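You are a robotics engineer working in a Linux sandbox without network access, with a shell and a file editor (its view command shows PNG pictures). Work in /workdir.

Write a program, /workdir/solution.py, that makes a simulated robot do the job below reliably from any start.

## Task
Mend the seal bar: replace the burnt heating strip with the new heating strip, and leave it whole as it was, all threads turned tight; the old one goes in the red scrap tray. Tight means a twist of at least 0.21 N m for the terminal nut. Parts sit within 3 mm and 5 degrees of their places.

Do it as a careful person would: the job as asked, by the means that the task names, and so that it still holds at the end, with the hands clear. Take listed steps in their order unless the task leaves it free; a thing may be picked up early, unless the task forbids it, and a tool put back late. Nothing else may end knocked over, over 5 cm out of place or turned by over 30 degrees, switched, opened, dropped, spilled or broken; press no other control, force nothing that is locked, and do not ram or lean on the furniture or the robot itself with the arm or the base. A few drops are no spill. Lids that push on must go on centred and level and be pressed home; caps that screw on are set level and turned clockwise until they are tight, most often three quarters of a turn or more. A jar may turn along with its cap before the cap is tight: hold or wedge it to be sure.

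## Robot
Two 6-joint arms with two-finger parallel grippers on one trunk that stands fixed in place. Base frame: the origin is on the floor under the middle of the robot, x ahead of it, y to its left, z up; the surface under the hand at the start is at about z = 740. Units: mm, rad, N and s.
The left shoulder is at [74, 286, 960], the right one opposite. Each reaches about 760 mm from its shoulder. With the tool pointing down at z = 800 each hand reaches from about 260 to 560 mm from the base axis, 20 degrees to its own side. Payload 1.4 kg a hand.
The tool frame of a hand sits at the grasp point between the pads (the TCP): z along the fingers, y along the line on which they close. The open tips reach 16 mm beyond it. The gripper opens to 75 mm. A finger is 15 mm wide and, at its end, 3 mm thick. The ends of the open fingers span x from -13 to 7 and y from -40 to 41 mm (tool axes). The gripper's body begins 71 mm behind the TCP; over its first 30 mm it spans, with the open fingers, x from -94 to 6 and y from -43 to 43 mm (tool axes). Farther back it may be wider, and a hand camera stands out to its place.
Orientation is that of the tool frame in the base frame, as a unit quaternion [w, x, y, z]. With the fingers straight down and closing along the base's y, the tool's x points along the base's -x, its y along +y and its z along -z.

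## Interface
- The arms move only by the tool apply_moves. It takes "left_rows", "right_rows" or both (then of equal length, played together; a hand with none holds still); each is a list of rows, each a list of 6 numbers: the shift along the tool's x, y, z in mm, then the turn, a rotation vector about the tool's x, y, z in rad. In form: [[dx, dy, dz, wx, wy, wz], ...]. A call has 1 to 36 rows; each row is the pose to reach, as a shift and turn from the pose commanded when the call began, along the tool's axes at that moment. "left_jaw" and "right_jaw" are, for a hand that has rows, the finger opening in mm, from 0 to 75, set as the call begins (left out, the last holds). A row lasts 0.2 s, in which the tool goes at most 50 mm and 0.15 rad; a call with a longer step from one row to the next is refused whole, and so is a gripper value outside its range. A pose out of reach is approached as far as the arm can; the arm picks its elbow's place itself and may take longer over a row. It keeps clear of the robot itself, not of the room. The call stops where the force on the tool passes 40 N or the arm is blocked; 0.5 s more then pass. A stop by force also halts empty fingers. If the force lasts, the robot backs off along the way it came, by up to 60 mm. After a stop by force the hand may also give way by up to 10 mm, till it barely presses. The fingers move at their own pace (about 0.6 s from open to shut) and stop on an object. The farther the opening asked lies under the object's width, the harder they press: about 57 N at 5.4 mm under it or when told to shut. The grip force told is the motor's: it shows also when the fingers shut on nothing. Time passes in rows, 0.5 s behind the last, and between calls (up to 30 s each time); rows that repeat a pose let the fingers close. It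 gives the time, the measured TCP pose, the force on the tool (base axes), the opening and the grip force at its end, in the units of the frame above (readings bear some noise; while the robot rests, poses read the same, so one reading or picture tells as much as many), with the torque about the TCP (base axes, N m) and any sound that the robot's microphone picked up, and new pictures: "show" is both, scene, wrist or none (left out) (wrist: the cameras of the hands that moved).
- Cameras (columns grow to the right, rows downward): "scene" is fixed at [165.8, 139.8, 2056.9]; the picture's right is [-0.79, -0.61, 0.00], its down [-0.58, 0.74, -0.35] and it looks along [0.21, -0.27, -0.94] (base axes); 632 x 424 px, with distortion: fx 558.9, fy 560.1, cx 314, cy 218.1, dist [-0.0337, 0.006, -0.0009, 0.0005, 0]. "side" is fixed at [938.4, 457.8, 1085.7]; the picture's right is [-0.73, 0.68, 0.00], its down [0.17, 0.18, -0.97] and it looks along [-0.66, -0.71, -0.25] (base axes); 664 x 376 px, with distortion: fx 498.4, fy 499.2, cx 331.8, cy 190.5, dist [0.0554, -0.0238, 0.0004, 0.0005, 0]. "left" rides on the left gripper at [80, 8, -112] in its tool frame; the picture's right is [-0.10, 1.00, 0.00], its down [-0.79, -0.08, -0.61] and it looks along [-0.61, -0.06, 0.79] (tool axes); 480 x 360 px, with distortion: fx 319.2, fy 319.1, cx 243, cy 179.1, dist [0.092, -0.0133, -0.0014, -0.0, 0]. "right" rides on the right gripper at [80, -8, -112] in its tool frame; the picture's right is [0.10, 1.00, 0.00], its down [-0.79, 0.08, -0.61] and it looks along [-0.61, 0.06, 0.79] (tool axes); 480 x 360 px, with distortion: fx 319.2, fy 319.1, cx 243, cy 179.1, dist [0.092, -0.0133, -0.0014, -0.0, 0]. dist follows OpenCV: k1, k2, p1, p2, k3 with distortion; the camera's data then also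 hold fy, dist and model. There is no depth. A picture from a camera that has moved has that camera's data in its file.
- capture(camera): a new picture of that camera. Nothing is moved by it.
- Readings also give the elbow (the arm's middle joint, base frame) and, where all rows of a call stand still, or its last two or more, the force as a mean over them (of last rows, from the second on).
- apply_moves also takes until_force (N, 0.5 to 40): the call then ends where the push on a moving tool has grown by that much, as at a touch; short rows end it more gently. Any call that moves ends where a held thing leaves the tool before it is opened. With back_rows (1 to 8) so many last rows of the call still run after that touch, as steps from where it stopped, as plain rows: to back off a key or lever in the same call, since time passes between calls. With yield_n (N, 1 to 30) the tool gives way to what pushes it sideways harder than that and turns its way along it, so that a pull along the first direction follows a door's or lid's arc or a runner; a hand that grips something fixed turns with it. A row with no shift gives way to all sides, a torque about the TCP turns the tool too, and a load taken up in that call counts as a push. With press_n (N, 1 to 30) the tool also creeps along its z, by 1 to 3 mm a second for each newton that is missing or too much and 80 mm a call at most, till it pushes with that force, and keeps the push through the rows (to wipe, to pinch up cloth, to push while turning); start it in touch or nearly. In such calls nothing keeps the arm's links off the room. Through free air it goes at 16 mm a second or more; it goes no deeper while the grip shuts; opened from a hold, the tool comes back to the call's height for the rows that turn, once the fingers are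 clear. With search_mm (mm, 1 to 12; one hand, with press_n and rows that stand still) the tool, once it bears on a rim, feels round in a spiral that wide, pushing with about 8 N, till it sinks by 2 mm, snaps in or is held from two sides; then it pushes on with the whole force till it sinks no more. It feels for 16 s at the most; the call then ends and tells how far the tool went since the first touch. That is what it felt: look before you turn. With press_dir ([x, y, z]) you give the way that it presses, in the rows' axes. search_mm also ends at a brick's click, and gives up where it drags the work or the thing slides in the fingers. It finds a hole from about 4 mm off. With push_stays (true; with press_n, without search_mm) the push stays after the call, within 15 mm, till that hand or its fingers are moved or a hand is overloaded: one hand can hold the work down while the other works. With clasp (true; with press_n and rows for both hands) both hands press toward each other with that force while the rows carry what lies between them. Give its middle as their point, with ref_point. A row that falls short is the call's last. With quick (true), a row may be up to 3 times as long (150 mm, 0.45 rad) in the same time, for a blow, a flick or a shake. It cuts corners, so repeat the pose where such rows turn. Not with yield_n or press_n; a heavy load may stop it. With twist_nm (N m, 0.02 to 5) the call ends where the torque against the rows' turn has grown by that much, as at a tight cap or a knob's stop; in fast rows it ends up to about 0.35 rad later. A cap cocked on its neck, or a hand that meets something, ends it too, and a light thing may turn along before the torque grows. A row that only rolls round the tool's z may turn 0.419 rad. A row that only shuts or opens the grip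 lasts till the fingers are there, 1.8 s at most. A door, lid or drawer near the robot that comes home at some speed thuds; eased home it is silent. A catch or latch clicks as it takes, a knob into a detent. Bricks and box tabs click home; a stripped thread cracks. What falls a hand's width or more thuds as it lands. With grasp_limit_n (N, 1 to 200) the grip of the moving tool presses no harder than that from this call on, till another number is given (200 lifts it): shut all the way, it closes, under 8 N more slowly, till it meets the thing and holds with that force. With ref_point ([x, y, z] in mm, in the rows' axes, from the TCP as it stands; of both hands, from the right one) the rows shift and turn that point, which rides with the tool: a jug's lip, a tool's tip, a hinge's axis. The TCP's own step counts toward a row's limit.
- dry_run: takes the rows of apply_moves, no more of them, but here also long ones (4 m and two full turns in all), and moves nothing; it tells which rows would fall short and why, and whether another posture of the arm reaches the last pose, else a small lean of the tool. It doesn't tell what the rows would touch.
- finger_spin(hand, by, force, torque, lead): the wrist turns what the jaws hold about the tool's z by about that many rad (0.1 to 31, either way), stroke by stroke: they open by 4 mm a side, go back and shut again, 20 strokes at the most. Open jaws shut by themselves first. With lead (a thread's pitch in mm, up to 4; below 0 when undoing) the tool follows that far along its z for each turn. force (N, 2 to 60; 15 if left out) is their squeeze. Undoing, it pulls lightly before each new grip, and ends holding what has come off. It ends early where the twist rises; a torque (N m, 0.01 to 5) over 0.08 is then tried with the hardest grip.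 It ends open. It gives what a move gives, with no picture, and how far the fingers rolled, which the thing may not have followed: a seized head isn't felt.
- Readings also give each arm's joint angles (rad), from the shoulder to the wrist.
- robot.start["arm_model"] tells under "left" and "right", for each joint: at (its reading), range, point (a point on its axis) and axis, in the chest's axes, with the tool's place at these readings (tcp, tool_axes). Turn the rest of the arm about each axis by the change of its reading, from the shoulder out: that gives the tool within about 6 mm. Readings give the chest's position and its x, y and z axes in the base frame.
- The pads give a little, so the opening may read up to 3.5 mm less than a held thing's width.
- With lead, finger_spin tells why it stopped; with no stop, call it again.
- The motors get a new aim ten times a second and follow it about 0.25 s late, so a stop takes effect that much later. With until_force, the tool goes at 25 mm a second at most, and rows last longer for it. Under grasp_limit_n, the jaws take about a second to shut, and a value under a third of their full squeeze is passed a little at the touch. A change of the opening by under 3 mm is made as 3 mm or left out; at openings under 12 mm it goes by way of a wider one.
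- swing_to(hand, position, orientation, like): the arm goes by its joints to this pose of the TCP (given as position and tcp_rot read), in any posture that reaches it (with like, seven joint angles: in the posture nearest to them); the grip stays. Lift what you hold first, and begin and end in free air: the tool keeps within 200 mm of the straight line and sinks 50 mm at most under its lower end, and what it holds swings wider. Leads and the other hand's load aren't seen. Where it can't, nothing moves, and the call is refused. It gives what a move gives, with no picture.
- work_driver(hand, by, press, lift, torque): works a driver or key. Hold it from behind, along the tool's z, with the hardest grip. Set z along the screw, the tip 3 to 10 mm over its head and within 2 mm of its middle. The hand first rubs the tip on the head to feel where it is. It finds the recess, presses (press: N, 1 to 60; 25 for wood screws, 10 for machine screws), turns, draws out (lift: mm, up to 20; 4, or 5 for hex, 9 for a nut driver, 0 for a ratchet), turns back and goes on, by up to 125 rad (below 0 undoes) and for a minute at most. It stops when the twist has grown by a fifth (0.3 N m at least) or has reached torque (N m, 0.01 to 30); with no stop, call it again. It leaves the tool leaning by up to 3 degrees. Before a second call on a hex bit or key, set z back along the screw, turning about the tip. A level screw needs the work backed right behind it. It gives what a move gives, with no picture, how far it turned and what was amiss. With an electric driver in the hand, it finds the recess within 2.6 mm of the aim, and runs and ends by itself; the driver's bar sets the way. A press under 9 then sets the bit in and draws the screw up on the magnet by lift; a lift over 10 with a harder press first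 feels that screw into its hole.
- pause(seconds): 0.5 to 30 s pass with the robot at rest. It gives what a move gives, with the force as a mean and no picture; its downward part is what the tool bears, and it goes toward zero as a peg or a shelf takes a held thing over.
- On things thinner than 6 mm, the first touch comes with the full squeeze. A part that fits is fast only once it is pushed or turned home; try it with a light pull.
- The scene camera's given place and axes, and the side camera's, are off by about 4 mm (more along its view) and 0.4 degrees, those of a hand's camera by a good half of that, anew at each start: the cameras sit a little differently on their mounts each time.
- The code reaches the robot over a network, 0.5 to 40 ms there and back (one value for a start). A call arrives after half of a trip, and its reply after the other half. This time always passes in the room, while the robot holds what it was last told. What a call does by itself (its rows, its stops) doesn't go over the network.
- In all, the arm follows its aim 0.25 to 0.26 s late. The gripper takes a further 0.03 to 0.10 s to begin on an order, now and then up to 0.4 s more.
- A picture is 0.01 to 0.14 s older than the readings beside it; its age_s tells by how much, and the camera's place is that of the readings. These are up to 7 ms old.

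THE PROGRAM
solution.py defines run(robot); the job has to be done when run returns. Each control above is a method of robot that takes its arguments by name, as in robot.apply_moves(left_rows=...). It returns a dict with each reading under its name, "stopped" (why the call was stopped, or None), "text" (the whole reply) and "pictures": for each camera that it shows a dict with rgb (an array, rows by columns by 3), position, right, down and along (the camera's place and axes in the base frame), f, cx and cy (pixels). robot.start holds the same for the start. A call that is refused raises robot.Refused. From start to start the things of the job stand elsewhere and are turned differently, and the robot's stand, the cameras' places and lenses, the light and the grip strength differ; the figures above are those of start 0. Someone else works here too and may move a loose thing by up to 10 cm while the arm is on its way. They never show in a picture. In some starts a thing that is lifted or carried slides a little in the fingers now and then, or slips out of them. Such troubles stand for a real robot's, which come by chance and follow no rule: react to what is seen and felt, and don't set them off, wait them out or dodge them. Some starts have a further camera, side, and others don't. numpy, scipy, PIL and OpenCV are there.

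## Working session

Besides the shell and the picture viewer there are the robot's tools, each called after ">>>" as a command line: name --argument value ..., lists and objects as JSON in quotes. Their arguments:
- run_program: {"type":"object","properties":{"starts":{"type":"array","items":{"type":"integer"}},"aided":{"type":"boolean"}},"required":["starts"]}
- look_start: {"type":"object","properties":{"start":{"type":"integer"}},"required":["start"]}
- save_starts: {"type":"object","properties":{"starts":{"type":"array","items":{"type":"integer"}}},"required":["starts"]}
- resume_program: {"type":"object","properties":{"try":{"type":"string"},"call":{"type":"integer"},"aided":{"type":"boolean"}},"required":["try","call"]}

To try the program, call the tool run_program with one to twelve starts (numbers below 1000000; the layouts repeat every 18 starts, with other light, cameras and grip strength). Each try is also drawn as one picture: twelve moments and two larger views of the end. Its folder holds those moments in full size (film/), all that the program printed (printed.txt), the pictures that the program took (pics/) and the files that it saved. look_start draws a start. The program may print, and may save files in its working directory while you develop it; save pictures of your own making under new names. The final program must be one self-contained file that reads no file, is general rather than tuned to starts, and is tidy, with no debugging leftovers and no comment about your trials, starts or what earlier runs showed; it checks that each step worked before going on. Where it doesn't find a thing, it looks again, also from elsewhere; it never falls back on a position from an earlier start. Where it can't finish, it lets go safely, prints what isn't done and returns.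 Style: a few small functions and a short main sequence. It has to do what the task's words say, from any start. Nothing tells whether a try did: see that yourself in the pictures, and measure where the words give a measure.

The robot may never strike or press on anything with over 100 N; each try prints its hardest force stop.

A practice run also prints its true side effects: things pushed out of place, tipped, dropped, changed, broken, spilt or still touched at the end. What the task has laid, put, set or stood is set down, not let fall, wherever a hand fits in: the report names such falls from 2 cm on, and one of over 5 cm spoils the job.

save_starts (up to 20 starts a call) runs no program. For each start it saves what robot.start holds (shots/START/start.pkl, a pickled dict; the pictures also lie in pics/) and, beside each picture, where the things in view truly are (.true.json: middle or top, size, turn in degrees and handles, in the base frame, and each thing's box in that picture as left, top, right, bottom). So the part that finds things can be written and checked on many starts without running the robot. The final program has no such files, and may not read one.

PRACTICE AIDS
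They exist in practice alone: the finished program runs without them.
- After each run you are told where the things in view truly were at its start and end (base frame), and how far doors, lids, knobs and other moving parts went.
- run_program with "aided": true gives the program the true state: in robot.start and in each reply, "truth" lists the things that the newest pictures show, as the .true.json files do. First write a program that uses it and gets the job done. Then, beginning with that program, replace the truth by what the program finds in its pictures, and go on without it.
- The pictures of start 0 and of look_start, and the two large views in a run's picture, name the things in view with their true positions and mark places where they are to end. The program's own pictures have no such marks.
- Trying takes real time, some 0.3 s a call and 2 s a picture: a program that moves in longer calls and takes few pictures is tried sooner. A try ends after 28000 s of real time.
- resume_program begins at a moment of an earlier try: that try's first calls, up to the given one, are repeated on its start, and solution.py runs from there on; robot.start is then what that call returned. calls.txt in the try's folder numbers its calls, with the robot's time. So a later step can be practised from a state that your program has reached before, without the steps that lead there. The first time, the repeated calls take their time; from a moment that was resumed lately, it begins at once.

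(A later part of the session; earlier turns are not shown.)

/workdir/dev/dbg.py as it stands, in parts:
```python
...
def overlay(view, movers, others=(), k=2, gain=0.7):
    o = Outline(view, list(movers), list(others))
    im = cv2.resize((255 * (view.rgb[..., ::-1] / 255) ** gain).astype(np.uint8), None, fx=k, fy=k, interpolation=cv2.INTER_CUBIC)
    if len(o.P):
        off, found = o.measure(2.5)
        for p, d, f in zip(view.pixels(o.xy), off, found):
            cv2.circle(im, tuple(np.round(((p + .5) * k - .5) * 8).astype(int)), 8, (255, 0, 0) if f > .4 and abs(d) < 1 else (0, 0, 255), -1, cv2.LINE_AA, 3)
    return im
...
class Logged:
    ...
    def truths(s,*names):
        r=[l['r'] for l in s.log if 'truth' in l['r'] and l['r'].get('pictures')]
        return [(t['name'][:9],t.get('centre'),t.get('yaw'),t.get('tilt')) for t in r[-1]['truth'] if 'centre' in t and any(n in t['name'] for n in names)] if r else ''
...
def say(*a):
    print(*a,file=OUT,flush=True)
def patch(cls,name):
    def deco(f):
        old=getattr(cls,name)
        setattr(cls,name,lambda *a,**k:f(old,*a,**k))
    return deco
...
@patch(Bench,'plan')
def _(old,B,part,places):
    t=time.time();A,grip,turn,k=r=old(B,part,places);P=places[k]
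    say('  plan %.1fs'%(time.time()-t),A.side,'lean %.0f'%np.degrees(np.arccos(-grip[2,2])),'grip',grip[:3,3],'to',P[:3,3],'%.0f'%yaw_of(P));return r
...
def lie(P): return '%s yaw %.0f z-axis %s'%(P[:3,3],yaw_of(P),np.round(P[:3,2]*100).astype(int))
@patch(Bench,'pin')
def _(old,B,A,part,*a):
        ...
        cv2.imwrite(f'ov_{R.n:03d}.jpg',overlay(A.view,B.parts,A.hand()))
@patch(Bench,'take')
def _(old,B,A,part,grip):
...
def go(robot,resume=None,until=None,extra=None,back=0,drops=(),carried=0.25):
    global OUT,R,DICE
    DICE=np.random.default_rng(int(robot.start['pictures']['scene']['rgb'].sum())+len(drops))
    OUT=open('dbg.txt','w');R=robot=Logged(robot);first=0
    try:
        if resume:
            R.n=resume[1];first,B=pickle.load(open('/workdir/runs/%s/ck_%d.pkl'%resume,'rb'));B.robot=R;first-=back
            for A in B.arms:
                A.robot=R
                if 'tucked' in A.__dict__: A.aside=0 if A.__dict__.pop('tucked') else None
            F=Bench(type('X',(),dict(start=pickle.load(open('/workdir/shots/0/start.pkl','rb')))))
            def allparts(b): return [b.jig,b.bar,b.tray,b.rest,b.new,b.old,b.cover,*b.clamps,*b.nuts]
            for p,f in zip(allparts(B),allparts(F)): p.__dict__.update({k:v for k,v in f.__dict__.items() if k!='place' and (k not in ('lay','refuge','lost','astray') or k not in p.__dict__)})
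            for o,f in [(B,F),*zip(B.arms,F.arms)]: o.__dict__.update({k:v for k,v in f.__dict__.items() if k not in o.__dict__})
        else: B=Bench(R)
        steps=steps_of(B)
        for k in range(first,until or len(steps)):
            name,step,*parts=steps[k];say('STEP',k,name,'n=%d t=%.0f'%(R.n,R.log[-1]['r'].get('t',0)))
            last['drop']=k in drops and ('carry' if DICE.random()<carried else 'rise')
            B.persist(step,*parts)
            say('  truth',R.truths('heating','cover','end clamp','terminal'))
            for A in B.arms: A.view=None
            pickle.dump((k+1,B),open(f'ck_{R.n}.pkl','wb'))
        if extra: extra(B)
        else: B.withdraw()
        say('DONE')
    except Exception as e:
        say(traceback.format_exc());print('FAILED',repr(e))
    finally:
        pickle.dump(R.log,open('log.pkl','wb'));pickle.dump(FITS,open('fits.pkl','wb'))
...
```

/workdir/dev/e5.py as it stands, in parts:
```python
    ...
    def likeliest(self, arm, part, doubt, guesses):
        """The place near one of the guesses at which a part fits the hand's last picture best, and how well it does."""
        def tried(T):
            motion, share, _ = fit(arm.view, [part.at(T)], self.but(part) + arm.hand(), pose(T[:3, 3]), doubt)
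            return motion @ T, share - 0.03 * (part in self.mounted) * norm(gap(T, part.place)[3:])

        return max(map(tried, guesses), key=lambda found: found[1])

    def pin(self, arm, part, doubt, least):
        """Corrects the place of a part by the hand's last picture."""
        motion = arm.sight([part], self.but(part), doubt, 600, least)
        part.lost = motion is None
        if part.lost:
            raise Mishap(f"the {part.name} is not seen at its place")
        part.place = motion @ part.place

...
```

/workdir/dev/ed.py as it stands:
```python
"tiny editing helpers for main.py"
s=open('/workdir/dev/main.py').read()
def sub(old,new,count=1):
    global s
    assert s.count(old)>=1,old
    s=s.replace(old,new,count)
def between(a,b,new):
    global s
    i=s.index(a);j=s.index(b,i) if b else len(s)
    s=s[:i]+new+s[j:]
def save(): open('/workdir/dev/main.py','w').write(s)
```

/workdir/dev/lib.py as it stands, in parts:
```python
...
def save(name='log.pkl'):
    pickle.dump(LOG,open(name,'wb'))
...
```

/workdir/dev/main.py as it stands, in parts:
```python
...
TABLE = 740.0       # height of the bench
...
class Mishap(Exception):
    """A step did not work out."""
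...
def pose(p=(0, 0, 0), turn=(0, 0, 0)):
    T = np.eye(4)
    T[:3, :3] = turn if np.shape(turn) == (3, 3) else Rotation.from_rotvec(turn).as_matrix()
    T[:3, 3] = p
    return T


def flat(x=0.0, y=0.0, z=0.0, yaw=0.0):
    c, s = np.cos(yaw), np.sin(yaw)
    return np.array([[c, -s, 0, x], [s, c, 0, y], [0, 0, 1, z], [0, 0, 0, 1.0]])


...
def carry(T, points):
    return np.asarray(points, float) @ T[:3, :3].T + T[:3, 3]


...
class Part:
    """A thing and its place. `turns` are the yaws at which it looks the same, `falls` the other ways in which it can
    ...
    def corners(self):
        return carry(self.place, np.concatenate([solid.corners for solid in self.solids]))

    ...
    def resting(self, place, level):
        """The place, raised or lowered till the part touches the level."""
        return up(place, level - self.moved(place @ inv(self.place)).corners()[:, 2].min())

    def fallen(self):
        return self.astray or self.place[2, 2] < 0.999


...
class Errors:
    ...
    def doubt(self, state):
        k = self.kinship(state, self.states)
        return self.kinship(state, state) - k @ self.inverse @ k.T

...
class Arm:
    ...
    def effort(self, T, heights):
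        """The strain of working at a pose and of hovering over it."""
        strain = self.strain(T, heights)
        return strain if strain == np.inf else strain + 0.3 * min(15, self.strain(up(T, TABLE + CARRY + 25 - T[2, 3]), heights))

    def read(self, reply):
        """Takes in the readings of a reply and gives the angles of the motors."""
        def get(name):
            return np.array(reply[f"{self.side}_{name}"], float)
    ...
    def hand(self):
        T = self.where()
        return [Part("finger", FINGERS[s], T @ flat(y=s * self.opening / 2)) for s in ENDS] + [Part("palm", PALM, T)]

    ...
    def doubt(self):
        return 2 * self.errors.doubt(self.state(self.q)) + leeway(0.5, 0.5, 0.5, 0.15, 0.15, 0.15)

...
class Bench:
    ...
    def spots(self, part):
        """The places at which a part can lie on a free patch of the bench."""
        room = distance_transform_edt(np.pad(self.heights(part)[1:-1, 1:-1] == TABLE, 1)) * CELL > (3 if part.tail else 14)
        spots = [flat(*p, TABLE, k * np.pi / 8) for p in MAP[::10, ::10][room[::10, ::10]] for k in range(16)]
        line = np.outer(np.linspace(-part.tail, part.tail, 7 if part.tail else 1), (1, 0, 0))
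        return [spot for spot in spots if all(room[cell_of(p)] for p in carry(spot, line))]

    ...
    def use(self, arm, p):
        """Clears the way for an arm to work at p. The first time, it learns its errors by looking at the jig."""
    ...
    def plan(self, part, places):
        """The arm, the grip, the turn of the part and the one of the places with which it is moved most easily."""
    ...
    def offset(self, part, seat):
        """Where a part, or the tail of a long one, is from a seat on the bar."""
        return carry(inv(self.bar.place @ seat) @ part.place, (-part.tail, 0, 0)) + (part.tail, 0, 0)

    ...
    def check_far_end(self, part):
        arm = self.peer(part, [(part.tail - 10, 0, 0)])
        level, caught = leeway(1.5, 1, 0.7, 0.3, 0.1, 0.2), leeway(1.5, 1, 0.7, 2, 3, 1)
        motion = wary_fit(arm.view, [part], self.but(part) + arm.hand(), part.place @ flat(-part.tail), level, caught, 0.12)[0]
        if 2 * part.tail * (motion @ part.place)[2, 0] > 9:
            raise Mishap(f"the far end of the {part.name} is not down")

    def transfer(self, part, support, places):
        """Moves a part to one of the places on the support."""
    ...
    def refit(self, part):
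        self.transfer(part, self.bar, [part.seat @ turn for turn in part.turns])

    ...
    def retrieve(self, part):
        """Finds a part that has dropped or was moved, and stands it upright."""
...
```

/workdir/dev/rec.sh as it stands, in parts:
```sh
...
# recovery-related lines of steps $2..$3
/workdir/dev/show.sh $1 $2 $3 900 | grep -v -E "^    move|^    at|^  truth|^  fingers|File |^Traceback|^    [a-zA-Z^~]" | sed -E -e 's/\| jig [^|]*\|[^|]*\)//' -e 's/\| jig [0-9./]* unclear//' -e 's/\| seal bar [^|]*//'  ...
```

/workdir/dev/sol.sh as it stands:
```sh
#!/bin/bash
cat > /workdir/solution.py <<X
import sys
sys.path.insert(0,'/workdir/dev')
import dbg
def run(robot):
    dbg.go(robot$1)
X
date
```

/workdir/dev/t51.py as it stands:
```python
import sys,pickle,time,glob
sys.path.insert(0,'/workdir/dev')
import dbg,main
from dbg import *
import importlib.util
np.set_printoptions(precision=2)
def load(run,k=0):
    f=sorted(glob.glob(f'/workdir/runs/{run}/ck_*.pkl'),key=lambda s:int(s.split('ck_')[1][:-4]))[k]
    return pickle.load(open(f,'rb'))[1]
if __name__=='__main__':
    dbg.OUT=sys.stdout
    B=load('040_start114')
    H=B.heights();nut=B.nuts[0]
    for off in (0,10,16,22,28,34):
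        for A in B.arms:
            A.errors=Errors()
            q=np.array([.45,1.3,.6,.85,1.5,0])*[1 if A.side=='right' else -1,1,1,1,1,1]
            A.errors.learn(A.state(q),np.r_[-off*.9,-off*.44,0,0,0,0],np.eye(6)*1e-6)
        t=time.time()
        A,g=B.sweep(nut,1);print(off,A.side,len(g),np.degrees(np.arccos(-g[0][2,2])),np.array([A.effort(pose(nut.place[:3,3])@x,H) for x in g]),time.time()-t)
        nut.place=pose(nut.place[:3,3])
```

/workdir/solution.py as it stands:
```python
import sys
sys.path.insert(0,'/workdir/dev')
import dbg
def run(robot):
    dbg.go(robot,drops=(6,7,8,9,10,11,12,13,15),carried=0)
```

```bash
cd /workdir/dev; sed -i '$d' e5.py; cat >> e5.py <<'E'
sub('from contextlib import suppress\n','from contextlib import suppress\nfrom copy import copy\n')
sub('''def up(T, height):''','''def heading_of(T):
    return np.arctan2(T[1, 0], T[0, 0])


def up(T, height):''')
sub('''    def moved(self, motion):
        return Part(self.name, self.solids, motion @ self.place)
''','''    def at(self, place):
        twin = copy(self)
        twin.place = place
        return twin

    def moved(self, motion):
        return self.at(motion @ self.place)
''')
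sub('self.moved(place @ inv(self.place)).corners()','self.at(place).corners()')
between('            swivels = np.arange','            if part in self.mounted:\n                part.place[2, 3]','''            if part in self.clamps and part in self.mounted:
                swivels = [self.bar.place @ part.seat @ turn for turn in YAWS]
                part.place = self.likeliest(arm, part, self.doubt(part), swivels)[0]
            self.pin(arm, part, self.doubt(part), FAINT if part.fallen() else SEEN)
''')
sub('''SEEN = 0.33         # share of its outline by which a part counts as seen,
''','''FAINT = 0.2         # share of its outline by which a part counts as glimpsed,
SEEN = 0.33         # as seen
''')
sub('''ENDS = (1, -1)
''','''ENDS = (1, -1)
YAWS = [flat(yaw=k * np.pi / 9) for k in range(18)]
''')
between('            middle = flat(*carry(part.place, part.core)','    def use(self','''            middle = flat(*carry(part.place, part.core)[:2], 0, heading_of(part.place))
            guesses = [part.resting(middle @ turn @ rest @ pose(-np.array(part.core)), z)
                       for turn, rest, z in product(YAWS[:1] if part.tail else YAWS, part.rests, levels)]
            last, part.astray = part.place, False
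            part.place, level_share = self.likeliest(arm, part, self.doubt(part, 7), guesses)
            if levels.max() > TABLE:
                part.astray = True
                place, share = self.likeliest(arm, part, self.doubt(part, 7), [last, part.place, *guesses])
                part.astray = share > level_share + 0.08
                part.place = place if part.astray else part.place
            self.pin(arm, part, self.doubt(part, 7), least)

''')
# C: relay
sub('''    def plan(self, part, places):
        """The arm, the grip, the turn of the part and the one of the places with which it is moved most easily."""
        heights, best = self.heights(part), (np.inf,)
''','''    def plan(self, part, support, places):
        """The arm, the grip, the turn of the part and that of the places on the support with which it moves most easily."""
        heights, best, places = self.heights(part), (np.inf,), [support.place @ place for place in places]
''')
sub('self.plan(part, [support.place @ place for place in places])','self.plan(part, support, places)')
sub('self.plan(clamp, [self.bar.place @ clamp.seat])','self.plan(clamp, self.bar, [clamp.seat])')
between('    def refit(self','    # ------------------------------------------------------------ the nuts','''    def refit(self, part):
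        """Puts a part on its seat. Where neither arm can do that in one go, the part is first laid more handily."""
        self.retrieve(part)
        seats = [part.seat @ turn for turn in part.turns]
        try:
            self.plan(part, self.bar, seats)
        except Mishap:
            arm, grip = self.plan(part.at(self.bar.place @ part.seat), self.bar, seats)[:2]
            heights = self.heights(part)
            self.lay(part, [spot for spot in self.spots(part) if arm.effort(spot @ grip, heights) < 2])
        self.transfer(part, self.bar, seats)

''')
sub('''    def park(self, part):''','''    def lay(self, part, spots):
        self.transfer(part, self.jig, [inv(self.jig.place) @ spot for spot in spots])

    def park(self, part):''')
sub('''for turn in part.turns]
        self.transfer(part, self.jig, [inv(self.jig.place) @ spot for spot in spots])''','''for turn in part.turns]
        self.lay(part, spots)''')
sub('''        if part.tail:
            self.check_far_end(part)
''','''        if part is self.cover and abs(self.offset(part, seat)[0]) > 2.5:
            raise Mishap("the cover leaves no room for a clamp")
        if part.tail:
            self.check_far_end(part)
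''')
save()
E
python3 e5.py && python3 - <<'E'
import re
s=open('/workdir/dev/dbg.py').read()
s=s.replace('''def _(old,B,part,places):
    t=time.time();A,grip,turn,k=r=old(B,part,places);P=places[k]''','''def _(old,B,part,support,places):
    t=time.time();A,grip,turn,k=r=old(B,part,support,places);P=support.place@places[k]''')
i=s.index("@patch(Bench,'pin')");j=s.index("@patch(Bench,'take')")
s=s[:i]+'''@patch(Bench,'likeliest')
def _(old,B,A,part,*a):
    n0=len(FITS);r=old(B,A,part,*a);best={}
    for f in FITS[n0:]:
        z=f['movers'][0][1][2,:3];k='U' if z[2]>.9 else 'D' if z[2]<-.9 else 'L' if z[1]>.9 else 'R' if z[1]<-.9 else 'E' if abs(z[0])>.9 else 'T';best[k]=max(best.get(k,0),f['result'][1])
    del FITS[n0:];last['ways']=last.get('ways','')+' {'+' '.join('%s%.0f'%(k,v*100) for k,v in best.items())+'}';return r
@patch(Bench,'pin')
def _(old,B,A,part,*a):
    ways=last.pop('ways','')
    if last.get('line') is not None: return old(B,A,part,*a)
    last['line']=''
    try: return old(B,A,part,*a)
    finally:
        say('  pin',R.n,last['line'],lie(part.place),'astray'*int(part.astray),ways,R.truths(part.name[:3] if part.tail>150 else part.name[-4:]));last['line']=None
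        cv2.imwrite(f'ov_{R.n:03d}.jpg',overlay(A.view,B.parts,A.hand()))
'''+s[j:]
s=s.replace("('lay','refuge','lost','astray')","('lay','refuge','lost','astray','undone')")
s=s.replace("for A in B.arms: A.view=None\n","for A in B.arms: A.view=None\n            B.at_first[0].slopes={}\n")
open('/workdir/dev/dbg.py','w').write(s)
E
python3 -c "
import sys; sys.path.insert(0,'/workdir/dev'); import dbg"; df -h /workdir | tail -1; du -sh /workdir/runs; ls -la /workdir/runs/042_start0/ck_501.pkl /workdir/runs/042_start0/log.pkl
```

```text
/dev/vda        252G   14G   68G  18% /
13G	/workdir/runs
-rw-r--r-- 1 agent agent 47828676 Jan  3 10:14 /workdir/runs/042_start0/ck_501.pkl
-rw-r--r-- 1 agent agent 72637257 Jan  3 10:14 /workdir/runs/042_start0/log.pkl
```

```bash
cd /workdir; find runs -path 'runs/0[0-3]*' -name 'ck_*.pkl' -delete; cat > dev/t59.py <<'E'
from t51 import *
dbg.OUT=sys.stdout;dbg.R=type('X',(),dict(n=0))
for run in ('042_start0','042_start12'):
    B=load(run,-1)
    for p in B.parts: p.undone=0
    part=[c for c in B.clamps if c not in B.mounted][0];print(run,lie(part.place))
    def transfer(part,support,places):
        t=time.time();A,g,turn,k=B.plan(part,support,places);print(len(places));part.place=support.place@places[k]
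    B.transfer=transfer
    for yaw in (0,1.5,3,4.5):
        P=part.place;part.place=P@flat(yaw=yaw);t=time.time()
        try: B.refit(part)
        except Mishap: pass
        print('time %.1f'%(time.time()-t));part.place=P
E
cd dev; python3 t59.py 2>&1 | cut -c1-150
```

```text
042_start0 [ 334.29 -523.91  740.  ] yaw 135 z-axis [  0   0 100]
  MISHAP 0 neither arm can move the end clamp plan<refit
  plan 0.2s right lean 0 grip [ 0.8  0.  18.7] to [ 322.26 -324.56  780.  ] 45
  plan 0.7s right lean 22 grip [ 6.45 -0.   18.06] to [ 330. -460.  740.] -135
63
  plan 0.1s right lean 0 grip [ 0.8  0.  18.7] to [ 322.26 -324.56  780.  ] 45
1
time 2.2
  plan 0.2s right lean 0 grip [ 0.8  0.  18.7] to [ 322.26 -324.56  780.  ] 45
  plan 0.1s right lean 0 grip [ 0.8  0.  18.7] to [ 322.26 -324.56  780.  ] 45
1
time 0.3
  plan 0.1s right lean 22 grip [-2.45  0.   18.06] to [ 322.26 -324.56  780.  ] 45
  plan 0.2s right lean 22 grip [-2.45  0.   18.06] to [ 322.26 -324.56  780.  ] 45
1
time 0.3
  plan 0.1s right lean 0 grip [ 0.8  0.  18.7] to [ 322.26 -324.56  780.  ] 45
  plan 0.1s right lean 0 grip [ 0.8  0.  18.7] to [ 322.26 -324.56  780.  ] 45
1
time 0.2
042_start12 [418.8  170.31 740.  ] yaw 157 z-axis [  0   0 100]
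  MISHAP 0 neither arm can move the end clamp plan<refit
  plan 0.2s left lean 22 grip [-2.45  0.   18.06] to [516.34 119.74 780.  ] -91
  plan 0.4s left lean 0 grip [ 3.2 -0.  18.7] to [450. 230. 740.] 90
109
  plan 0.1s left lean 12 grip [-0.98  0.   18.39] to [516.34 119.74 780.  ] -91
1
time 3.2
  plan 0.2s left lean 12 grip [-0.98  0.   18.39] to [516.34 119.74 780.  ] -91
  plan 0.2s left lean 12 grip [-0.98  0.   18.39] to [516.34 119.74 780.  ] -91
1
time 0.3
  plan 0.1s left lean 12 grip [-0.98  0.   18.39] to [516.34 119.74 780.  ] -91
  plan 0.1s left lean 12 grip [-0.98  0.   18.39] to [516.34 119.74 780.  ] -91
1
time 0.2
  plan 0.2s left lean 12 grip [-0.98  0.   18.39] to [516.34 119.74 780.  ] -91
  plan 0.2s left lean 12 grip [-0.98  0.   18.39] to [516.34 119.74 780.  ] -91
1
time 0.3
```

```bash
cd /workdir; dev/sol.sh ",drops=(3,4,5,6,7,8,9,10,11,13),carried=0"
```

```text
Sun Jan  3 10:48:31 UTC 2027
```

>>> run_program --starts '[108,112,116,117,120,123,131,132]' --aided true

```text
start 108: the program ran to its end; ended at 2357 s after 903 calls; force stops 0; side effects: none; picture: runs/043_start108/film.png
truly, at the start (base frame, mm): new heating strip middle [526.0, -239.0, 756.0], turned -132.0 degrees; non-stick cover middle [439.0, -206.0, 775.0], turned -135.0 degrees; end clamp middle [546.0, -99.0, 787.0], turned -135.0 degrees; end clamp middle [333.0, -312.0, 787.0], turned 45.0 degrees; terminal nut middle [551.0, -94.0, 802.0], turned -135.0 degrees; terminal nut middle [327.0, -318.0, 802.0], turned -135.0 degrees; scrap top [377.0, -72.0, 744.0], turned -139.0 degrees; red scrap tray middle [377.0, -72.0, 752.0], turned -139.0 degrees; seal bar middle [439.0, -206.0, 775.0], turned -135.0 degrees; strip rest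 middle [544.0, -256.0, 747.0], turned -132.0 degrees; leaflet middle [582.0, -495.0, 873.0], turned -142.0 degrees; figure six type block middle [81.0, -503.0, 761.0], turned -135.0 degrees; dash type block middle [35.0, -456.0, 761.0], turned -135.0 degrees; figure eight type block middle [128.0, -549.0, 761.0], turned -135.0 degrees; figure seven type block middle [175.0, -596.0, 761.0], turned -135.0 degrees; type tray middle [87.0, -544.0, 746.0], turned -135.0 degrees
truly, at the end (base frame, mm): new heating strip middle [439.0, -206.0, 778.0], turned -135.0 degrees; non-stick cover middle [440.0, -206.0, 775.0], turned -135.0 degrees; end clamp middle [546.0, -99.0, 787.0], turned -135.0 degrees; end clamp middle [333.0, -312.0, 787.0], turned 45.0 degrees; terminal nut middle [551.0, -94.0, 802.0], turned -15.0 degrees; terminal nut middle [327.0, -317.0, 802.0], turned 105.0 degrees; burnt heating strip middle [372.0, -75.0, 746.0], turned -138.0 degrees; scrap top [374.0, -69.0, 744.0], turned -138.0 degrees; figure six type block middle [81.0, -503.0, 761.0], turned -135.0 degrees; dash type block middle [35.0, -456.0, 761.0], turned -135.0 degrees; slash type block middle [46.0, -538.0, 761.0], turned -135.0 degrees; slash type block middle [-1.0, -491.0, 761.0], turned -135.0 degrees; figure eight type block middle [128.0, -549.0, 761.0], turned -135.0 degrees; figure two type block middle [93.0, -585.0, 761.0], turned -135.0 degrees; type tray middle [87.0, -544.0, 746.0], turned -135.0 degrees; figure seven type block middle [175.0, -596.0, 761.0], turned -135.0 degrees
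stopped in row 7 (right hand): the held thing left the tool; the commanded pose is now the measured one
stopped in row 4 (right hand): the arm was blocked; the commanded pose is now the measured one
stopped in row 4 (right hand): the arm was blocked; the commanded pose is now the measured one
stopped in row 8 (right hand): the held thing left the tool; the commanded pose is now the measured one
dropped
dropped
the end clamp is not seen at its place
the fingers missed the end clamp
dropped
dropped
dropped
dropped
dropped
dropped
the terminal nut is not seen at its place
dropped
dropped

start 112: the program ran to its end; ended at 2304 s after 967 calls; force stops 0; side effects: none; picture: runs/043_start112/film.png
truly, at the start (base frame, mm): new heating strip middle [443.0, -176.0, 756.0], turned -134.0 degrees; non-stick cover middle [368.0, -135.0, 775.0], turned -135.0 degrees; end clamp middle [475.0, -29.0, 787.0], turned -135.0 degrees; end clamp middle [262.0, -241.0, 787.0], turned 45.0 degrees; terminal nut middle [480.0, -23.0, 802.0], turned -135.0 degrees; terminal nut middle [257.0, -247.0, 802.0], turned -135.0 degrees; scrap top [215.0, -108.0, 744.0], turned -142.0 degrees; seal bar middle [368.0, -135.0, 775.0], turned -135.0 degrees; strip rest middle [461.0, -194.0, 747.0], turned -134.0 degrees; red scrap tray middle [215.0, -108.0, 752.0], turned -142.0 degrees; leaflet middle [606.0, -345.0, 873.0], turned -132.0 degrees; figure seven type block middle [104.0, -525.0, 761.0], turned -135.0 degrees
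truly, at the end (base frame, mm): new heating strip middle [369.0, -136.0, 778.0], turned -135.0 degrees; non-stick cover middle [369.0, -137.0, 775.0], turned -135.0 degrees; end clamp middle [474.0, -30.0, 787.0], turned -137.0 degrees; end clamp middle [262.0, -243.0, 787.0], turned 44.0 degrees; terminal nut middle [480.0, -24.0, 802.0], turned -115.0 degrees; terminal nut middle [256.0, -247.0, 802.0], turned 165.0 degrees; burnt heating strip middle [215.0, -108.0, 746.0], turned -142.0 degrees; scrap top [215.0, -108.0, 744.0], turned -142.0 degrees; figure eight type block middle [57.0, -479.0, 761.0], turned -135.0 degrees; figure seven type block middle [104.0, -525.0, 761.0], turned -135.0 degrees; figure two type block middle [22.0, -514.0, 761.0], turned -135.0 degrees; figure four type block middle [69.0, -561.0, 761.0], turned -135.0 degrees; slash type block middle [-25.0, -467.0, 761.0], turned -135.0 degrees; type tray middle [16.0, -473.0, 746.0], turned -135.0 degrees; type holder middle [-169.0, -658.0, 761.0], turned -135.0 degrees; clamp frame middle [-66.0, -761.0, 750.0], turned -135.0 degrees
dropped
dropped
dropped
dropped
dropped
dropped
the end clamp is not seen at its place
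dropped
dropped
the right arm cannot reach its goal
dropped
stopped in row 6 (right hand): the held thing left the tool; the commanded pose is now the measured one
stopped in row 11 (right hand): the held thing left the tool; the commanded pose is now the measured one
stopped in row 10 (right hand): the held thing left the tool; the commanded pose is now the measured one
stopped in row 5 (right hand): the held thing left the tool; the commanded pose is now the measured one
dropped

start 116: the program ran to its end; ended at 942 s after 378 calls; force stops 0; side effects: none; picture: runs/043_start116/film.png
truly, at the start (base frame, mm): new heating strip middle [470.0, -163.0, 756.0], turned -134.0 degrees; non-stick cover middle [439.0, -64.0, 775.0], turned -135.0 degrees; end clamp middle [546.0, 42.0, 787.0], turned -135.0 degrees; end clamp middle [333.0, -171.0, 787.0], turned 45.0 degrees; terminal nut middle [551.0, 47.0, 802.0], turned -135.0 degrees; terminal nut middle [327.0, -176.0, 802.0], turned -135.0 degrees; scrap top [409.0, 74.0, 744.0], turned -138.0 degrees; red scrap tray middle [409.0, 74.0, 752.0], turned -138.0 degrees; seal bar middle [439.0, -64.0, 775.0], turned -135.0 degrees; strip rest middle [488.0, -181.0, 747.0], turned -134.0 degrees; leaflet middle [662.0, -247.0, 873.0], turned -134.0 degrees; figure seven type block middle [175.0, -455.0, 761.0], turned -135.0 degrees; type tray middle [87.0, -402.0, 746.0], turned -135.0 degrees
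truly, at the end (base frame, mm): new heating strip middle [439.0, -64.0, 778.0], turned -135.0 degrees; non-stick cover middle [520.0, -209.0, 759.0], turned -142.0 degrees; end clamp middle [629.0, -65.0, 747.0], turned -158.0 degrees; end clamp middle [310.0, -331.0, 747.0], turned -23.0 degrees; terminal nut middle [603.0, 117.0, 748.0], turned 130.0 degrees; terminal nut middle [304.0, -272.0, 748.0], turned -168.0 degrees; burnt heating strip middle [411.0, 71.0, 746.0], turned -138.0 degrees; scrap top [409.0, 74.0, 744.0], turned -138.0 degrees; strip rest middle [487.0, -179.0, 747.0], turned -135.0 degrees; seal bar middle [439.0, -64.0, 775.0], turned -135.0 degrees; figure seven type block middle [175.0, -455.0, 761.0], turned -135.0 degrees; leaflet middle [662.0, -247.0, 873.0], turned -134.0 degrees; figure four type block middle [139.0, -490.0, 761.0], turned -135.0 degrees; type tray middle [87.0, -402.0, 746.0], turned -135.0 degrees; red scrap tray middle [409.0, 74.0, 752.0], turned -138.0 degrees
dropped
dropped
dropped
dropped
dropped
dropped
the cover lies the wrong way up
the cover lies the wrong way up
the cover lies the wrong way up
the cover lies the wrong way up
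the cover lies the wrong way up
the cover lies the wrong way up
the cover lies the wrong way up
FAILED Mishap('giving up after 8 attempts')

start 117: the program ran to its end; ended at 2269 s after 950 calls; force stops 2, the hardest at 47 N; side effects: sb nut is still touched; picture: runs/043_start117/film.png
truly, at the start (base frame, mm): new heating strip middle [503.0, -250.0, 756.0], turned -136.0 degrees; non-stick cover middle [368.0, -206.0, 775.0], turned -135.0 degrees; end clamp middle [475.0, -99.0, 787.0], turned -135.0 degrees; end clamp middle [262.0, -312.0, 787.0], turned 45.0 degrees; terminal nut middle [480.0, -94.0, 802.0], turned -135.0 degrees; terminal nut middle [257.0, -318.0, 802.0], turned -135.0 degrees; scrap top [343.0, -47.0, 744.0], turned -142.0 degrees; red scrap tray middle [343.0, -47.0, 752.0], turned -142.0 degrees; seal bar middle [368.0, -206.0, 775.0], turned -135.0 degrees; strip rest middle [520.0, -267.0, 747.0], turned -136.0 degrees; leaflet middle [673.0, -358.0, 873.0], turned -136.0 degrees
truly, at the end (base frame, mm): new heating strip middle [369.0, -206.0, 778.0], turned -135.0 degrees; non-stick cover middle [370.0, -205.0, 775.0], turned -135.0 degrees; end clamp middle [475.0, -99.0, 787.0], turned -133.0 degrees; end clamp middle [260.0, -311.0, 787.0], turned 67.0 degrees; terminal nut middle [482.0, -97.0, 813.0], turned -120.0 degrees; terminal nut middle [322.0, -368.0, 748.0], turned 143.0 degrees; burnt heating strip middle [336.0, -53.0, 746.0], turned -143.0 degrees; scrap top [335.0, -51.0, 744.0], turned -143.0 degrees; seal bar middle [369.0, -206.0, 775.0], turned -135.0 degrees; red scrap tray middle [335.0, -51.0, 752.0], turned -143.0 degrees; strip rest middle [521.0, -270.0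, 747.0], turned -135.0 degrees; leaflet middle [684.0, -360.0, 873.0], turned -134.0 degrees
dropped
the end clamp is not seen at its place
dropped
stopped in row 10 (right hand): the held thing left the tool; the commanded pose is now the measured one
dropped
dropped
dropped
dropped
dropped
the right arm cannot reach its goal
dropped
dropped
the terminal nut is not seen at its place
the terminal nut is not seen at its place
stopped in row 4 (right hand): the force on the tool passed its limit at 44 N (the readings are from after the stop); the commanded pose is now the measured one
stopped in row 4 (right hand): the force on the tool passed its limit at 47 N (the readings are from after the stop); the commanded pose is now the measured one
the terminal nut does not go on
the terminal nut is not seen at its place
the terminal nut does not go on
FAILED Mishap('giving up after 8 attempts')

start 120: the program ran to its end; ended at 1522 s after 280 calls; force stops 0; side effects: sb bar is still touched; picture: runs/043_start120/film.png
truly, at the start (base frame, mm): new heating strip middle [603.0, 47.0, 756.0], turned -78.0 degrees; non-stick cover middle [506.0, -35.0, 775.0], turned -90.0 degrees; end clamp middle [506.0, 116.0, 787.0], turned -90.0 degrees; end clamp middle [506.0, -185.0, 787.0], turned 90.0 degrees; terminal nut middle [506.0, 123.0, 802.0], turned -90.0 degrees; terminal nut middle [506.0, -193.0, 802.0], turned -90.0 degrees; burnt heating strip middle [506.0, -35.0, 778.0], turned -90.0 degrees; scrap top [370.0, -81.0, 744.0], turned -90.0 degrees; dash type block middle [397.0, -498.0, 761.0], turned -90.0 degrees; slash type block middle [397.0, -548.0, 761.0], turned -90.0 degrees; figure six type block middle [463.0, -498.0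, 761.0], turned -90.0 degrees; slash type block middle [463.0, -548.0, 761.0], turned -90.0 degrees; frame nut middle [366.0, -635.0, 748.0], turned 90.0 degrees; type tray middle [496.0, -523.0, 746.0], turned -90.0 degrees; figure eight type block middle [529.0, -498.0, 761.0], turned -90.0 degrees; red scrap tray middle [370.0, -81.0, 752.0], turned -90.0 degrees
truly, at the end (base frame, mm): new heating strip middle [603.0, 47.0, 756.0], turned -78.0 degrees; non-stick cover middle [506.0, -40.0, 775.0], turned -90.0 degrees; end clamp middle [506.0, 116.0, 787.0], turned -83.0 degrees; end clamp middle [657.0, -198.0, 747.0], turned 158.0 degrees; terminal nut middle [440.0, 196.0, 748.0], turned -126.0 degrees; terminal nut middle [503.0, -281.0, 748.0], turned -129.0 degrees; burnt heating strip middle [505.0, -35.0, 778.0], turned -90.0 degrees; scrap top [370.0, -81.0, 744.0], turned -90.0 degrees; seal bar middle [506.0, -35.0, 775.0], turned -90.0 degrees; red scrap tray middle [370.0, -81.0, 752.0], turned -90.0 degrees; strip rest middle [628.0, 52.0, 747.0], turned -78.0 degrees; figure eight type block middle [529.0, -498.0, 761.0], turned -90.0 degrees; figure six type block middle [463.0, -498.0, 761.0], turned -90.0 degrees; figure seven type block middle [595.0, -498.0, 761.0], turned -90.0 degrees; dash type block middle [397.0, -498.0, 761.0], turned -90.0 degrees; type tray middle [496.0, -523.0, 746.0], turned -90.0 degrees
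dropped
the end clamp is not seen at its place
the right arm cannot reach its goal
the fingers missed the end clamp
the end clamp is not seen at its place
the end clamp is not seen at its place
the end clamp is not seen at its place
the fingers missed the end clamp
FAILED Mishap('giving up after 8 attempts')

start 123: the program ran to its end; ended at 1893 s after 745 calls; force stops 0; side effects: none; picture: runs/043_start123/film.png
truly, at the start (base frame, mm): new heating strip middle [596.0, -240.0, 756.0], turned -127.0 degrees; non-stick cover middle [474.0, -171.0, 775.0], turned -135.0 degrees; end clamp middle [581.0, -64.0, 787.0], turned -135.0 degrees; end clamp middle [368.0, -277.0, 787.0], turned 45.0 degrees; terminal nut middle [586.0, -59.0, 802.0], turned -135.0 degrees; terminal nut middle [363.0, -282.0, 802.0], turned -135.0 degrees; scrap top [456.0, -1.0, 744.0], turned -130.0 degrees; seal bar middle [474.0, -171.0, 775.0], turned -135.0 degrees; red scrap tray middle [456.0, -1.0, 752.0], turned -130.0 degrees; strip rest middle [616.0, -255.0, 747.0], turned -127.0 degrees; figure six type block middle [117.0, -467.0, 761.0], turned -135.0 degrees; figure eight type block middle [163.0, -514.0, 761.0], turned -135.0 degrees; figure seven type block middle [210.0, -561.0, 761.0], turned -135.0 degrees; type tray middle [122.0, -508.0, 746.0], turned -135.0 degrees; slash type block middle [81.0, -503.0, 761.0], turned -135.0 degrees; figure two type block middle [128.0, -549.0, 761.0], turned -135.0 degrees
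truly, at the end (base frame, mm): new heating strip middle [475.0, -171.0, 778.0], turned -135.0 degrees; non-stick cover middle [475.0, -171.0, 775.0], turned -135.0 degrees; end clamp middle [582.0, -64.0, 787.0], turned -133.0 degrees; end clamp middle [367.0, -277.0, 787.0], turned 44.0 degrees; terminal nut middle [587.0, -59.0, 802.0], turned 24.0 degrees; terminal nut middle [362.0, -282.0, 802.0], turned 169.0 degrees; burnt heating strip middle [456.0, -2.0, 746.0], turned -130.0 degrees; scrap top [456.0, -1.0, 744.0], turned -130.0 degrees; slash type block middle [81.0, -503.0, 761.0], turned -135.0 degrees; figure six type block middle [117.0, -467.0, 761.0], turned -135.0 degrees; figure two type block middle [128.0, -549.0, 761.0], turned -135.0 degrees; figure eight type block middle [163.0, -514.0, 761.0], turned -135.0 degrees; type tray middle [122.0, -508.0, 746.0], turned -135.0 degrees; figure four type block middle [175.0, -596.0, 761.0], turned -135.0 degrees; figure seven type block middle [210.0, -561.0, 761.0], turned -135.0 degrees; frame nut middle [-49.0, -496.0, 748.0], turned 45.0 degrees
stopped in row 5 (right hand): the held thing left the tool; the commanded pose is now the measured one
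dropped
dropped
the end clamp is not seen at its place
dropped
dropped
dropped
dropped
dropped
dropped
dropped
dropped

start 131: the program ran to its end; ended at 841 s after 236 calls; force stops 0; side effects: none; picture: runs/043_start131/film.png
truly, at the start (base frame, mm): new heating strip middle [436.0, 104.0, 756.0], turned -92.0 degrees; non-stick cover middle [356.0, 115.0, 775.0], turned -90.0 degrees; end clamp middle [356.0, 265.0, 787.0], turned -90.0 degrees; end clamp middle [356.0, -35.0, 787.0], turned 90.0 degrees; terminal nut middle [356.0, 273.0, 802.0], turned -90.0 degrees; terminal nut middle [356.0, -43.0, 802.0], turned -90.0 degrees; scrap top [238.0, -4.0, 744.0], turned -79.0 degrees; slash type block middle [313.0, -398.0, 761.0], turned -90.0 degrees; figure six type block middle [313.0, -348.0, 761.0], turned -90.0 degrees; slash type block middle [247.0, -398.0, 761.0], turned -90.0 degrees; dash type block middle [247.0, -348.0, 761.0], turned -90.0 degrees; figure two type block middle [379.0, -398.0, 761.0], turned -90.0 degrees; figure eight type block middle [379.0, -348.0, 761.0], turned -90.0 degrees; type tray middle [346.0, -373.0, 746.0], turned -90.0 degrees; figure four type block middle [445.0, -398.0, 761.0], turned -90.0 degrees; figure seven type block middle [445.0, -348.0, 761.0], turned -90.0 degrees
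truly, at the end (base frame, mm): new heating strip middle [436.0, 104.0, 756.0], turned -92.0 degrees; non-stick cover middle [358.0, 115.0, 775.0], turned -90.0 degrees; end clamp middle [274.0, 319.0, 747.0], turned -155.0 degrees; end clamp middle [432.0, -123.0, 747.0], turned 22.0 degrees; terminal nut middle [367.0, 350.0, 748.0], turned -119.0 degrees; terminal nut middle [366.0, -128.0, 748.0], turned -151.0 degrees; burnt heating strip middle [357.0, 114.0, 778.0], turned -90.0 degrees; scrap top [238.0, -4.0, 744.0], turned -79.0 degrees; seal bar middle [357.0, 114.0, 775.0], turned -90.0 degrees; strip rest middle [461.0, 104.0, 747.0], turned -92.0 degrees; red scrap tray middle [238.0, -4.0, 752.0], turned -79.0 degrees; frame nut middle [216.0, -485.0, 748.0], turned 90.0 degrees; slash type block middle [247.0, -398.0, 761.0], turned -90.0 degrees; dash type block middle [247.0, -348.0, 761.0], turned -90.0 degrees; slash type block middle [313.0, -398.0, 761.0], turned -90.0 degrees; figure six type block middle [313.0, -348.0, 761.0], turned -90.0 degrees
dropped
dropped
the end clamp is not seen at its place
the fingers missed the end clamp
neither arm can move the end clamp
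neither arm can move the end clamp
neither arm can move the end clamp
neither arm can move the end clamp
neither arm can move the end clamp
FAILED Mishap('giving up after 8 attempts')

start 132: the program ran to its end; ended at 1429 s after 576 calls; force stops 0; side effects: none; picture: runs/043_start132/film.png
truly, at the start (base frame, mm): new heating strip middle [537.0, -245.0, 756.0], turned -132.0 degrees; non-stick cover middle [510.0, -135.0, 775.0], turned -135.0 degrees; end clamp middle [616.0, -29.0, 787.0], turned -135.0 degrees; end clamp middle [403.0, -242.0, 787.0], turned 45.0 degrees; terminal nut middle [622.0, -23.0, 802.0], turned -135.0 degrees; terminal nut middle [398.0, -247.0, 802.0], turned -135.0 degrees; scrap top [457.0, 7.0, 744.0], turned -137.0 degrees; seal bar middle [510.0, -135.0, 775.0], turned -135.0 degrees; strip rest middle [556.0, -261.0, 747.0], turned -132.0 degrees; figure six type block middle [152.0, -432.0, 761.0], turned -135.0 degrees; dash type block middle [105.0, -385.0, 761.0], turned -135.0 degrees; figure eight type block middle [199.0, -479.0, 761.0], turned -135.0 degrees; red scrap tray middle [457.0, 7.0, 752.0], turned -137.0 degrees; figure seven type block middle [245.0, -525.0, 761.0], turned -135.0 degrees; type tray middle [158.0, -473.0, 746.0], turned -135.0 degrees; figure two type block middle [163.0, -514.0, 761.0], turned -135.0 degrees
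truly, at the end (base frame, mm): new heating strip middle [510.0, -135.0, 778.0], turned -135.0 degrees; non-stick cover middle [594.0, -301.0, 759.0], turned -126.0 degrees; end clamp middle [641.0, -288.0, 748.0], turned -179.0 degrees; end clamp middle [312.0, -221.0, 747.0], turned 44.0 degrees; terminal nut middle [365.0, -372.0, 748.0], turned 120.0 degrees; terminal nut middle [337.0, -313.0, 748.0], turned -178.0 degrees; burnt heating strip middle [457.0, 14.0, 746.0], turned -136.0 degrees; scrap top [458.0, 17.0, 744.0], turned -135.0 degrees; strip rest middle [556.0, -261.0, 747.0], turned -132.0 degrees; seal bar middle [510.0, -135.0, 775.0], turned -135.0 degrees; leaflet middle [760.0, -387.0, 873.0], turned -135.0 degrees; red scrap tray middle [458.0, 17.0, 752.0], turned -135.0 degrees
stopped in row 1 (right hand): the held thing left the tool; the commanded pose is now the measured one
the terminal nut is not seen at its place
the terminal nut is not seen at its place
the fingers missed the terminal nut
the terminal nut is not seen at its place
the fingers missed the terminal nut
dropped
dropped
dropped
dropped
dropped
dropped
the cover lies the wrong way up
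the cover lies the wrong way up
the cover is not seen at its place
the cover lies the wrong way up
the cover lies the wrong way up
the cover lies the wrong way up
the cover lies the wrong way up
FAILED Mishap('giving up after 8 attempts')
```

```bash
cd /workdir; for s in 108 112 117 123 132; do echo == $s; awk '/^STEP/{k=$2} /MISHAP/{print k,$0}' runs/043_start$s/dbg.txt | grep -v dropped | sed -e 's/; the commanded pose is now the measured one//' | cut -c1-150 | head -8; done; awk '/^STEP/{k=$2} k==1' runs/043_start108/dbg.txt | grep -B5 -A2 MISHAP | grep -v '!!' | cut -c1-130 | head -40
```

```text
== 108
1   MISHAP 61 stopped in row 7 (right hand): the held thing left the tool move<goto<put
1   MISHAP 125 stopped in row 4 (right hand): the arm was blocked move<put<tumble<retrieve<transfer
1   MISHAP 175 stopped in row 4 (right hand): the arm was blocked move<put<tumble<retrieve<transfer
1   MISHAP 256 stopped in row 8 (right hand): the held thing left the tool move<rise<take
4   MISHAP 390 the end clamp is not seen at its place pin<look<approach
4   MISHAP 400 the end clamp is not seen at its place pin<examine<track_down<retrieve<transfer
4   MISHAP 410 the fingers missed the end clamp take<tumble<retrieve<transfer<lay
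11   MISHAP 712 the terminal nut is not seen at its place pin<look<approach
== 112
9   MISHAP 348 the end clamp is not seen at its place pin<look<approach
10   MISHAP 476 neither arm can move the end clamp plan<refit<persist
10   MISHAP 494 the right arm cannot reach its goal track<move<goto
11   MISHAP 612 stopped in row 6 (right hand): the held thing left the tool move<rise<take
12   MISHAP 716 stopped in row 11 (right hand): the held thing left the tool move<stroke<unscrew
12   MISHAP 728 stopped in row 10 (right hand): the held thing left the tool move<stroke<unscrew
13   MISHAP 823 stopped in row 5 (right hand): the held thing left the tool move<take
== 117
3   MISHAP 146 the end clamp is not seen at its place pin<look<approach
4   MISHAP 253 stopped in row 10 (right hand): the held thing left the tool move<goto<put
9   MISHAP 478 neither arm can move the end clamp plan<refit<persist
9   MISHAP 498 neither arm can move the end clamp plan<refit<persist
9   MISHAP 515 the right arm cannot reach its goal track<move<goto
11   MISHAP 618 the terminal nut is not seen at its place pin<look<approach
11   MISHAP 650 the terminal nut is not seen at its place pin<examine<let_go<put<tumble
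11   MISHAP 660 the terminal nut is not seen at its place pin<examine<track_down<retrieve<refit
== 123
1   MISHAP 69 stopped in row 5 (right hand): the held thing left the tool move<goto<put
4   MISHAP 202 the end clamp is not seen at its place pin<look<approach
== 132
1   MISHAP 103 stopped in row 1 (right hand): the held thing left the tool move<goto<put
1   MISHAP 106 the terminal nut is not seen at its place pin<look<approach
1   MISHAP 125 the terminal nut is not seen at its place pin<look<approach
1   MISHAP 143 the fingers missed the terminal nut take<tumble<retrieve<transfer<lay
1   MISHAP 157 the terminal nut is not seen at its place pin<look<approach
1   MISHAP 174 the fingers missed the terminal nut take<tumble<retrieve<transfer<lay
8   MISHAP 518 the cover lies the wrong way up retrieve<refit<persist
8   MISHAP 528 the cover lies the wrong way up retrieve<refit<persist
    move 57 r (-1.3 0.2 -1.6|-0.4 0.2 -0.2) F [-1.8 -1.2  1.8] M 0.04 jaw 43.8
    move 58 r  F [-0.7 -0.3  2.5] M 0.03 jaw 26.8
    move 59 r (-2.0 -0.2 -0.9|-0.1 0.4 0.2) F [ 5.8  1.7 -1.8] M 0.01 jaw 26.8
  look 60  | jig 0.58/0.63/0.77 arm(-0.0 -0.7 -0.6|-0.1 0.1 -0.0) | seal bar 0.63 -0.5 -0.0 0.0 0.0° | load 0.60/0.66(-0.6 0.0 -0.
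  MISHAP 61 stopped in row 7 (right hand): the held thing left the tool; the commanded pose is now the measured one move<goto<put
    move 62 r  F [0.2 0.2 0.3] M 0.02 jaw 44.7
  changes 64 terminal nut 0.75 [ 627. -304.] 11 | 0.49 [576. -94.] -15
--
    move 118 r  F [-1.2 -0.1  0.4] M -0.02 jaw 26.5
    move 119 r (-1.1 1.7 0.0|0.2 -0.3 0.3) F [-0.1  0.4 -2. ] M -0.05 jaw 26.5
  look 120  | load 0.58/0.63(-0.6 0.1 0.0|-0.0 0.1 -0.0)
  look 123  | jig 0.87/0.87 arm(0.3 -0.1 0.0|-0.0 -0.1 -0.0) | load 0.72(-0.2 0.2 -0.2|0.0 0.1 0.0)
  MISHAP 125 stopped in row 4 (right hand): the arm was blocked; the commanded pose is now the measured one move<put<tumble<retrie
    move 125 r (5.6 -4.1 10.1|-1.3 -1.4 0.1) F [ 0.7 -0.1 -0.6] M 0.01 jaw 26.5
  look 129  | jig 0.87/0.87 arm(0.1 -0.3 -0.0|-0.0 -0.0 -0.0) | load 0.72(-0.2 0.2 -0.2|0.0 0.1 0.0)
--
    move 168 r  F [ 1.4 -0.4 -0.5] M 0.05 jaw 26.8
    move 169 r (-0.1 1.4 -0.5|-0.0 -0.0 0.0) F [-0.7 -1.4 -2.4] M 0.01 jaw 26.8
  look 170  | load 0.59/0.63(0.1 0.2 0.1|-0.0 0.1 -0.0)
  look 173  | load 0.72(0.5 0.2 -0.2|0.0 0.1 0.0)
  MISHAP 175 stopped in row 4 (right hand): the arm was blocked; the commanded pose is now the measured one move<put<tumble<retrie
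    move 175 r (6.6 -5.2 6.4|-1.2 -1.5 -0.0) F [-0.1  0.1 -0.6] M -0.02 jaw 26.8
  look 179  | load 0.72(0.5 0.2 -0.2|0.0 0.1 0.0)
--
  look 251  | terminal  0.82 -0.7 1.0 0.0 -1.9° pitch -57.3
  look 253  | terminal  0.63 0.4 0.0 0.0 -0.2° pitch -57.3
    move 254 r (-1.2 1.5 -3.4|0.3 0.4 -0.0) F [0.8 0.1 1.8] M 0.04 jaw 44.4
    move 255 r  F [-1.   0.2  0.3] M 0.01 jaw 26.4
  MISHAP 256 stopped in row 8 (right hand): the held thing left the tool; the commanded pose is now the measured one move<rise<tak
    move 256 r (1.6 -0.5 -33.7|-0.1 -0.3 -0.0) F [-0.1 -1.2 -2.6] M -0.02 jaw 0.0
    move 257 r  F [ 0.8 -0.2 -0.9] M 0.03 jaw 44.5
```

```bash
cd /workdir; for s in 108 123 132; do echo == $s; grep -m1 -B9 MISHAP runs/043_start$s/dbg.txt | grep -v '!!' | sed -E 's/ \| jig [0-9./]+ arm\([^)]*\)//; s/ \| seal bar [^|]*//' | cut -c1-130; done; echo; for d in runs/0[2-4]*; do f=$d/dbg.txt; [ -f $f ] && awk -v d=$(basename $d) '/^STEP/{k=$3" "$4" "$5" "$6} /MISHAP.*left the tool/{print d,k,$2,"row",$6,$NF}' $f; done | cut -c1-120
```

```text
== 108
  look 52 | terminal  0.71 -0.5 0.4 0.5 0.0°
  plan 0.5s right lean 30 grip [-5.6  0.  20.2] to [ 600. -310.  740.] -0
  look 54 | terminal  0.72 0.5 0.3 -2.0 -0.0°
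  look 56 | terminal  0.68 0.4 0.2 -0.0 -0.0°
    move 57 r (-1.3 0.2 -1.6|-0.4 0.2 -0.2) F [-1.8 -1.2  1.8] M 0.04 jaw 43.8
    move 58 r  F [-0.7 -0.3  2.5] M 0.03 jaw 26.8
    move 59 r (-2.0 -0.2 -0.9|-0.1 0.4 0.2) F [ 5.8  1.7 -1.8] M 0.01 jaw 26.8
  look 60 | load 0.60/0.66(-0.6 0.0 -0.0|-0.0 -0.0 0.0) at [158.1   0.6  88.7]
  MISHAP 61 stopped in row 7 (right hand): the held thing left the tool; the commanded pose is now the measured one move<goto<put
== 123
  look 60 | terminal  0.61 -0.9 0.0 0.8 0.0°
  plan 1.0s right lean 38 grip [-6.8  0.  19.8] to [ 540. -220.  740.] -23
  look 62  | terminal  0.70 0.6 0.5 -1.2 -0.0°
  look 64 | terminal  0.64 -0.0 0.3 -0.1 0.0°
    move 65 r (-0.9 -1.3 -0.7|-0.1 0.2 0.2) F [-0.6 -0.8  0.9] M -0.04 jaw 44.3
    move 66 r  F [-2.7 -0.4  1.5] M -0.05 jaw 26.8
    move 67 r (-1.7 -0.9 -4.4|-0.3 0.9 0.0) F [-1.  -0.5 -2.1] M -0.02 jaw 26.8
  look 68 | load 0.56/0.63(-0.3 -0.0 -0.0|-0.0 0.1 0.0) at [157.   -0.2  85.2]
  MISHAP 69 stopped in row 5 (right hand): the held thing left the tool; the commanded pose is now the measured one move<goto<put
== 132
  look 94 | terminal  0.73 -0.3 0.4 0.3 0.0°
  plan 2.3s right lean 45 grip [-7.9  0.  19.4] to [ 630. -280.  740.] -0
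  look 96  | terminal  0.53 -0.1 0.6 -0.6 0.0°
  look 98 | terminal  0.52 0.3 -0.4 0.6 0.0°
    move 99 r (-1.6 -1.4 -2.1|-0.5 0.5 -0.2) F [-1.3 -0.2  1.2] M 0.01 jaw 43.7
    move 100 r  F [-4.6 -2.   3. ] M 0.03 jaw 26.6
    move 101 r (-2.5 -1.1 -4.3|-0.3 0.7 0.0) F [ 0.6 -0.8 -2.3] M 0.00 jaw 27.7
  look 102 | load 0.52/0.50(-0.0 0.2 -0.0|-0.0 0.1 0.0) at [156.1   0.2  84.7]
  MISHAP 103 stopped in row 1 (right hand): the held thing left the tool; the commanded pose is now the measured one move<goto<put

031_start51 lay it aside n=119 128 row 3 move<goto<put<transfer<park
037_start65 scrap the burnt strip 198 row 6 move<rise<take
037_start78 put a nut back 330 row 7 move<rise<take
037_start78 put a nut back 444 row 8 move<rise<take
037_start82 scrap the burnt strip 198 row 8 move<rise<take
041_start12 lay it aside n=52 83 row 10 move<rise<take
041_start12 lay it aside n=52 124 row 6 move<rise<take
042_start0 unscrew a nut n=3 50 row 9 move<stroke<unscrew
042_start0 unscrew a nut n=3 64 row 12 move<stroke<unscrew
042_start0 unscrew a nut n=3 81 row 12 move<stroke<unscrew
042_start0 unscrew a nut n=3 93 row 8 move<stroke<unscrew
042_start1 take off the cover 230 row 6 move<take
043_start108 take off a nut 61 row 7 move<goto<put
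043_start108 take off a nut 256 row 8 move<rise<take
043_start112 put a nut back 612 row 6 move<rise<take
043_start112 tighten it n=706 t=0 716 row 11 move<stroke<unscrew
043_start112 tighten it n=706 t=0 728 row 10 move<stroke<unscrew
043_start112 put a nut back 823 row 5 move<take
043_start117 take off a clamp 253 row 10 move<goto<put
043_start123 take off a nut 69 row 5 move<goto<put
043_start132 take off a nut 103 row 1 move<goto<put
```

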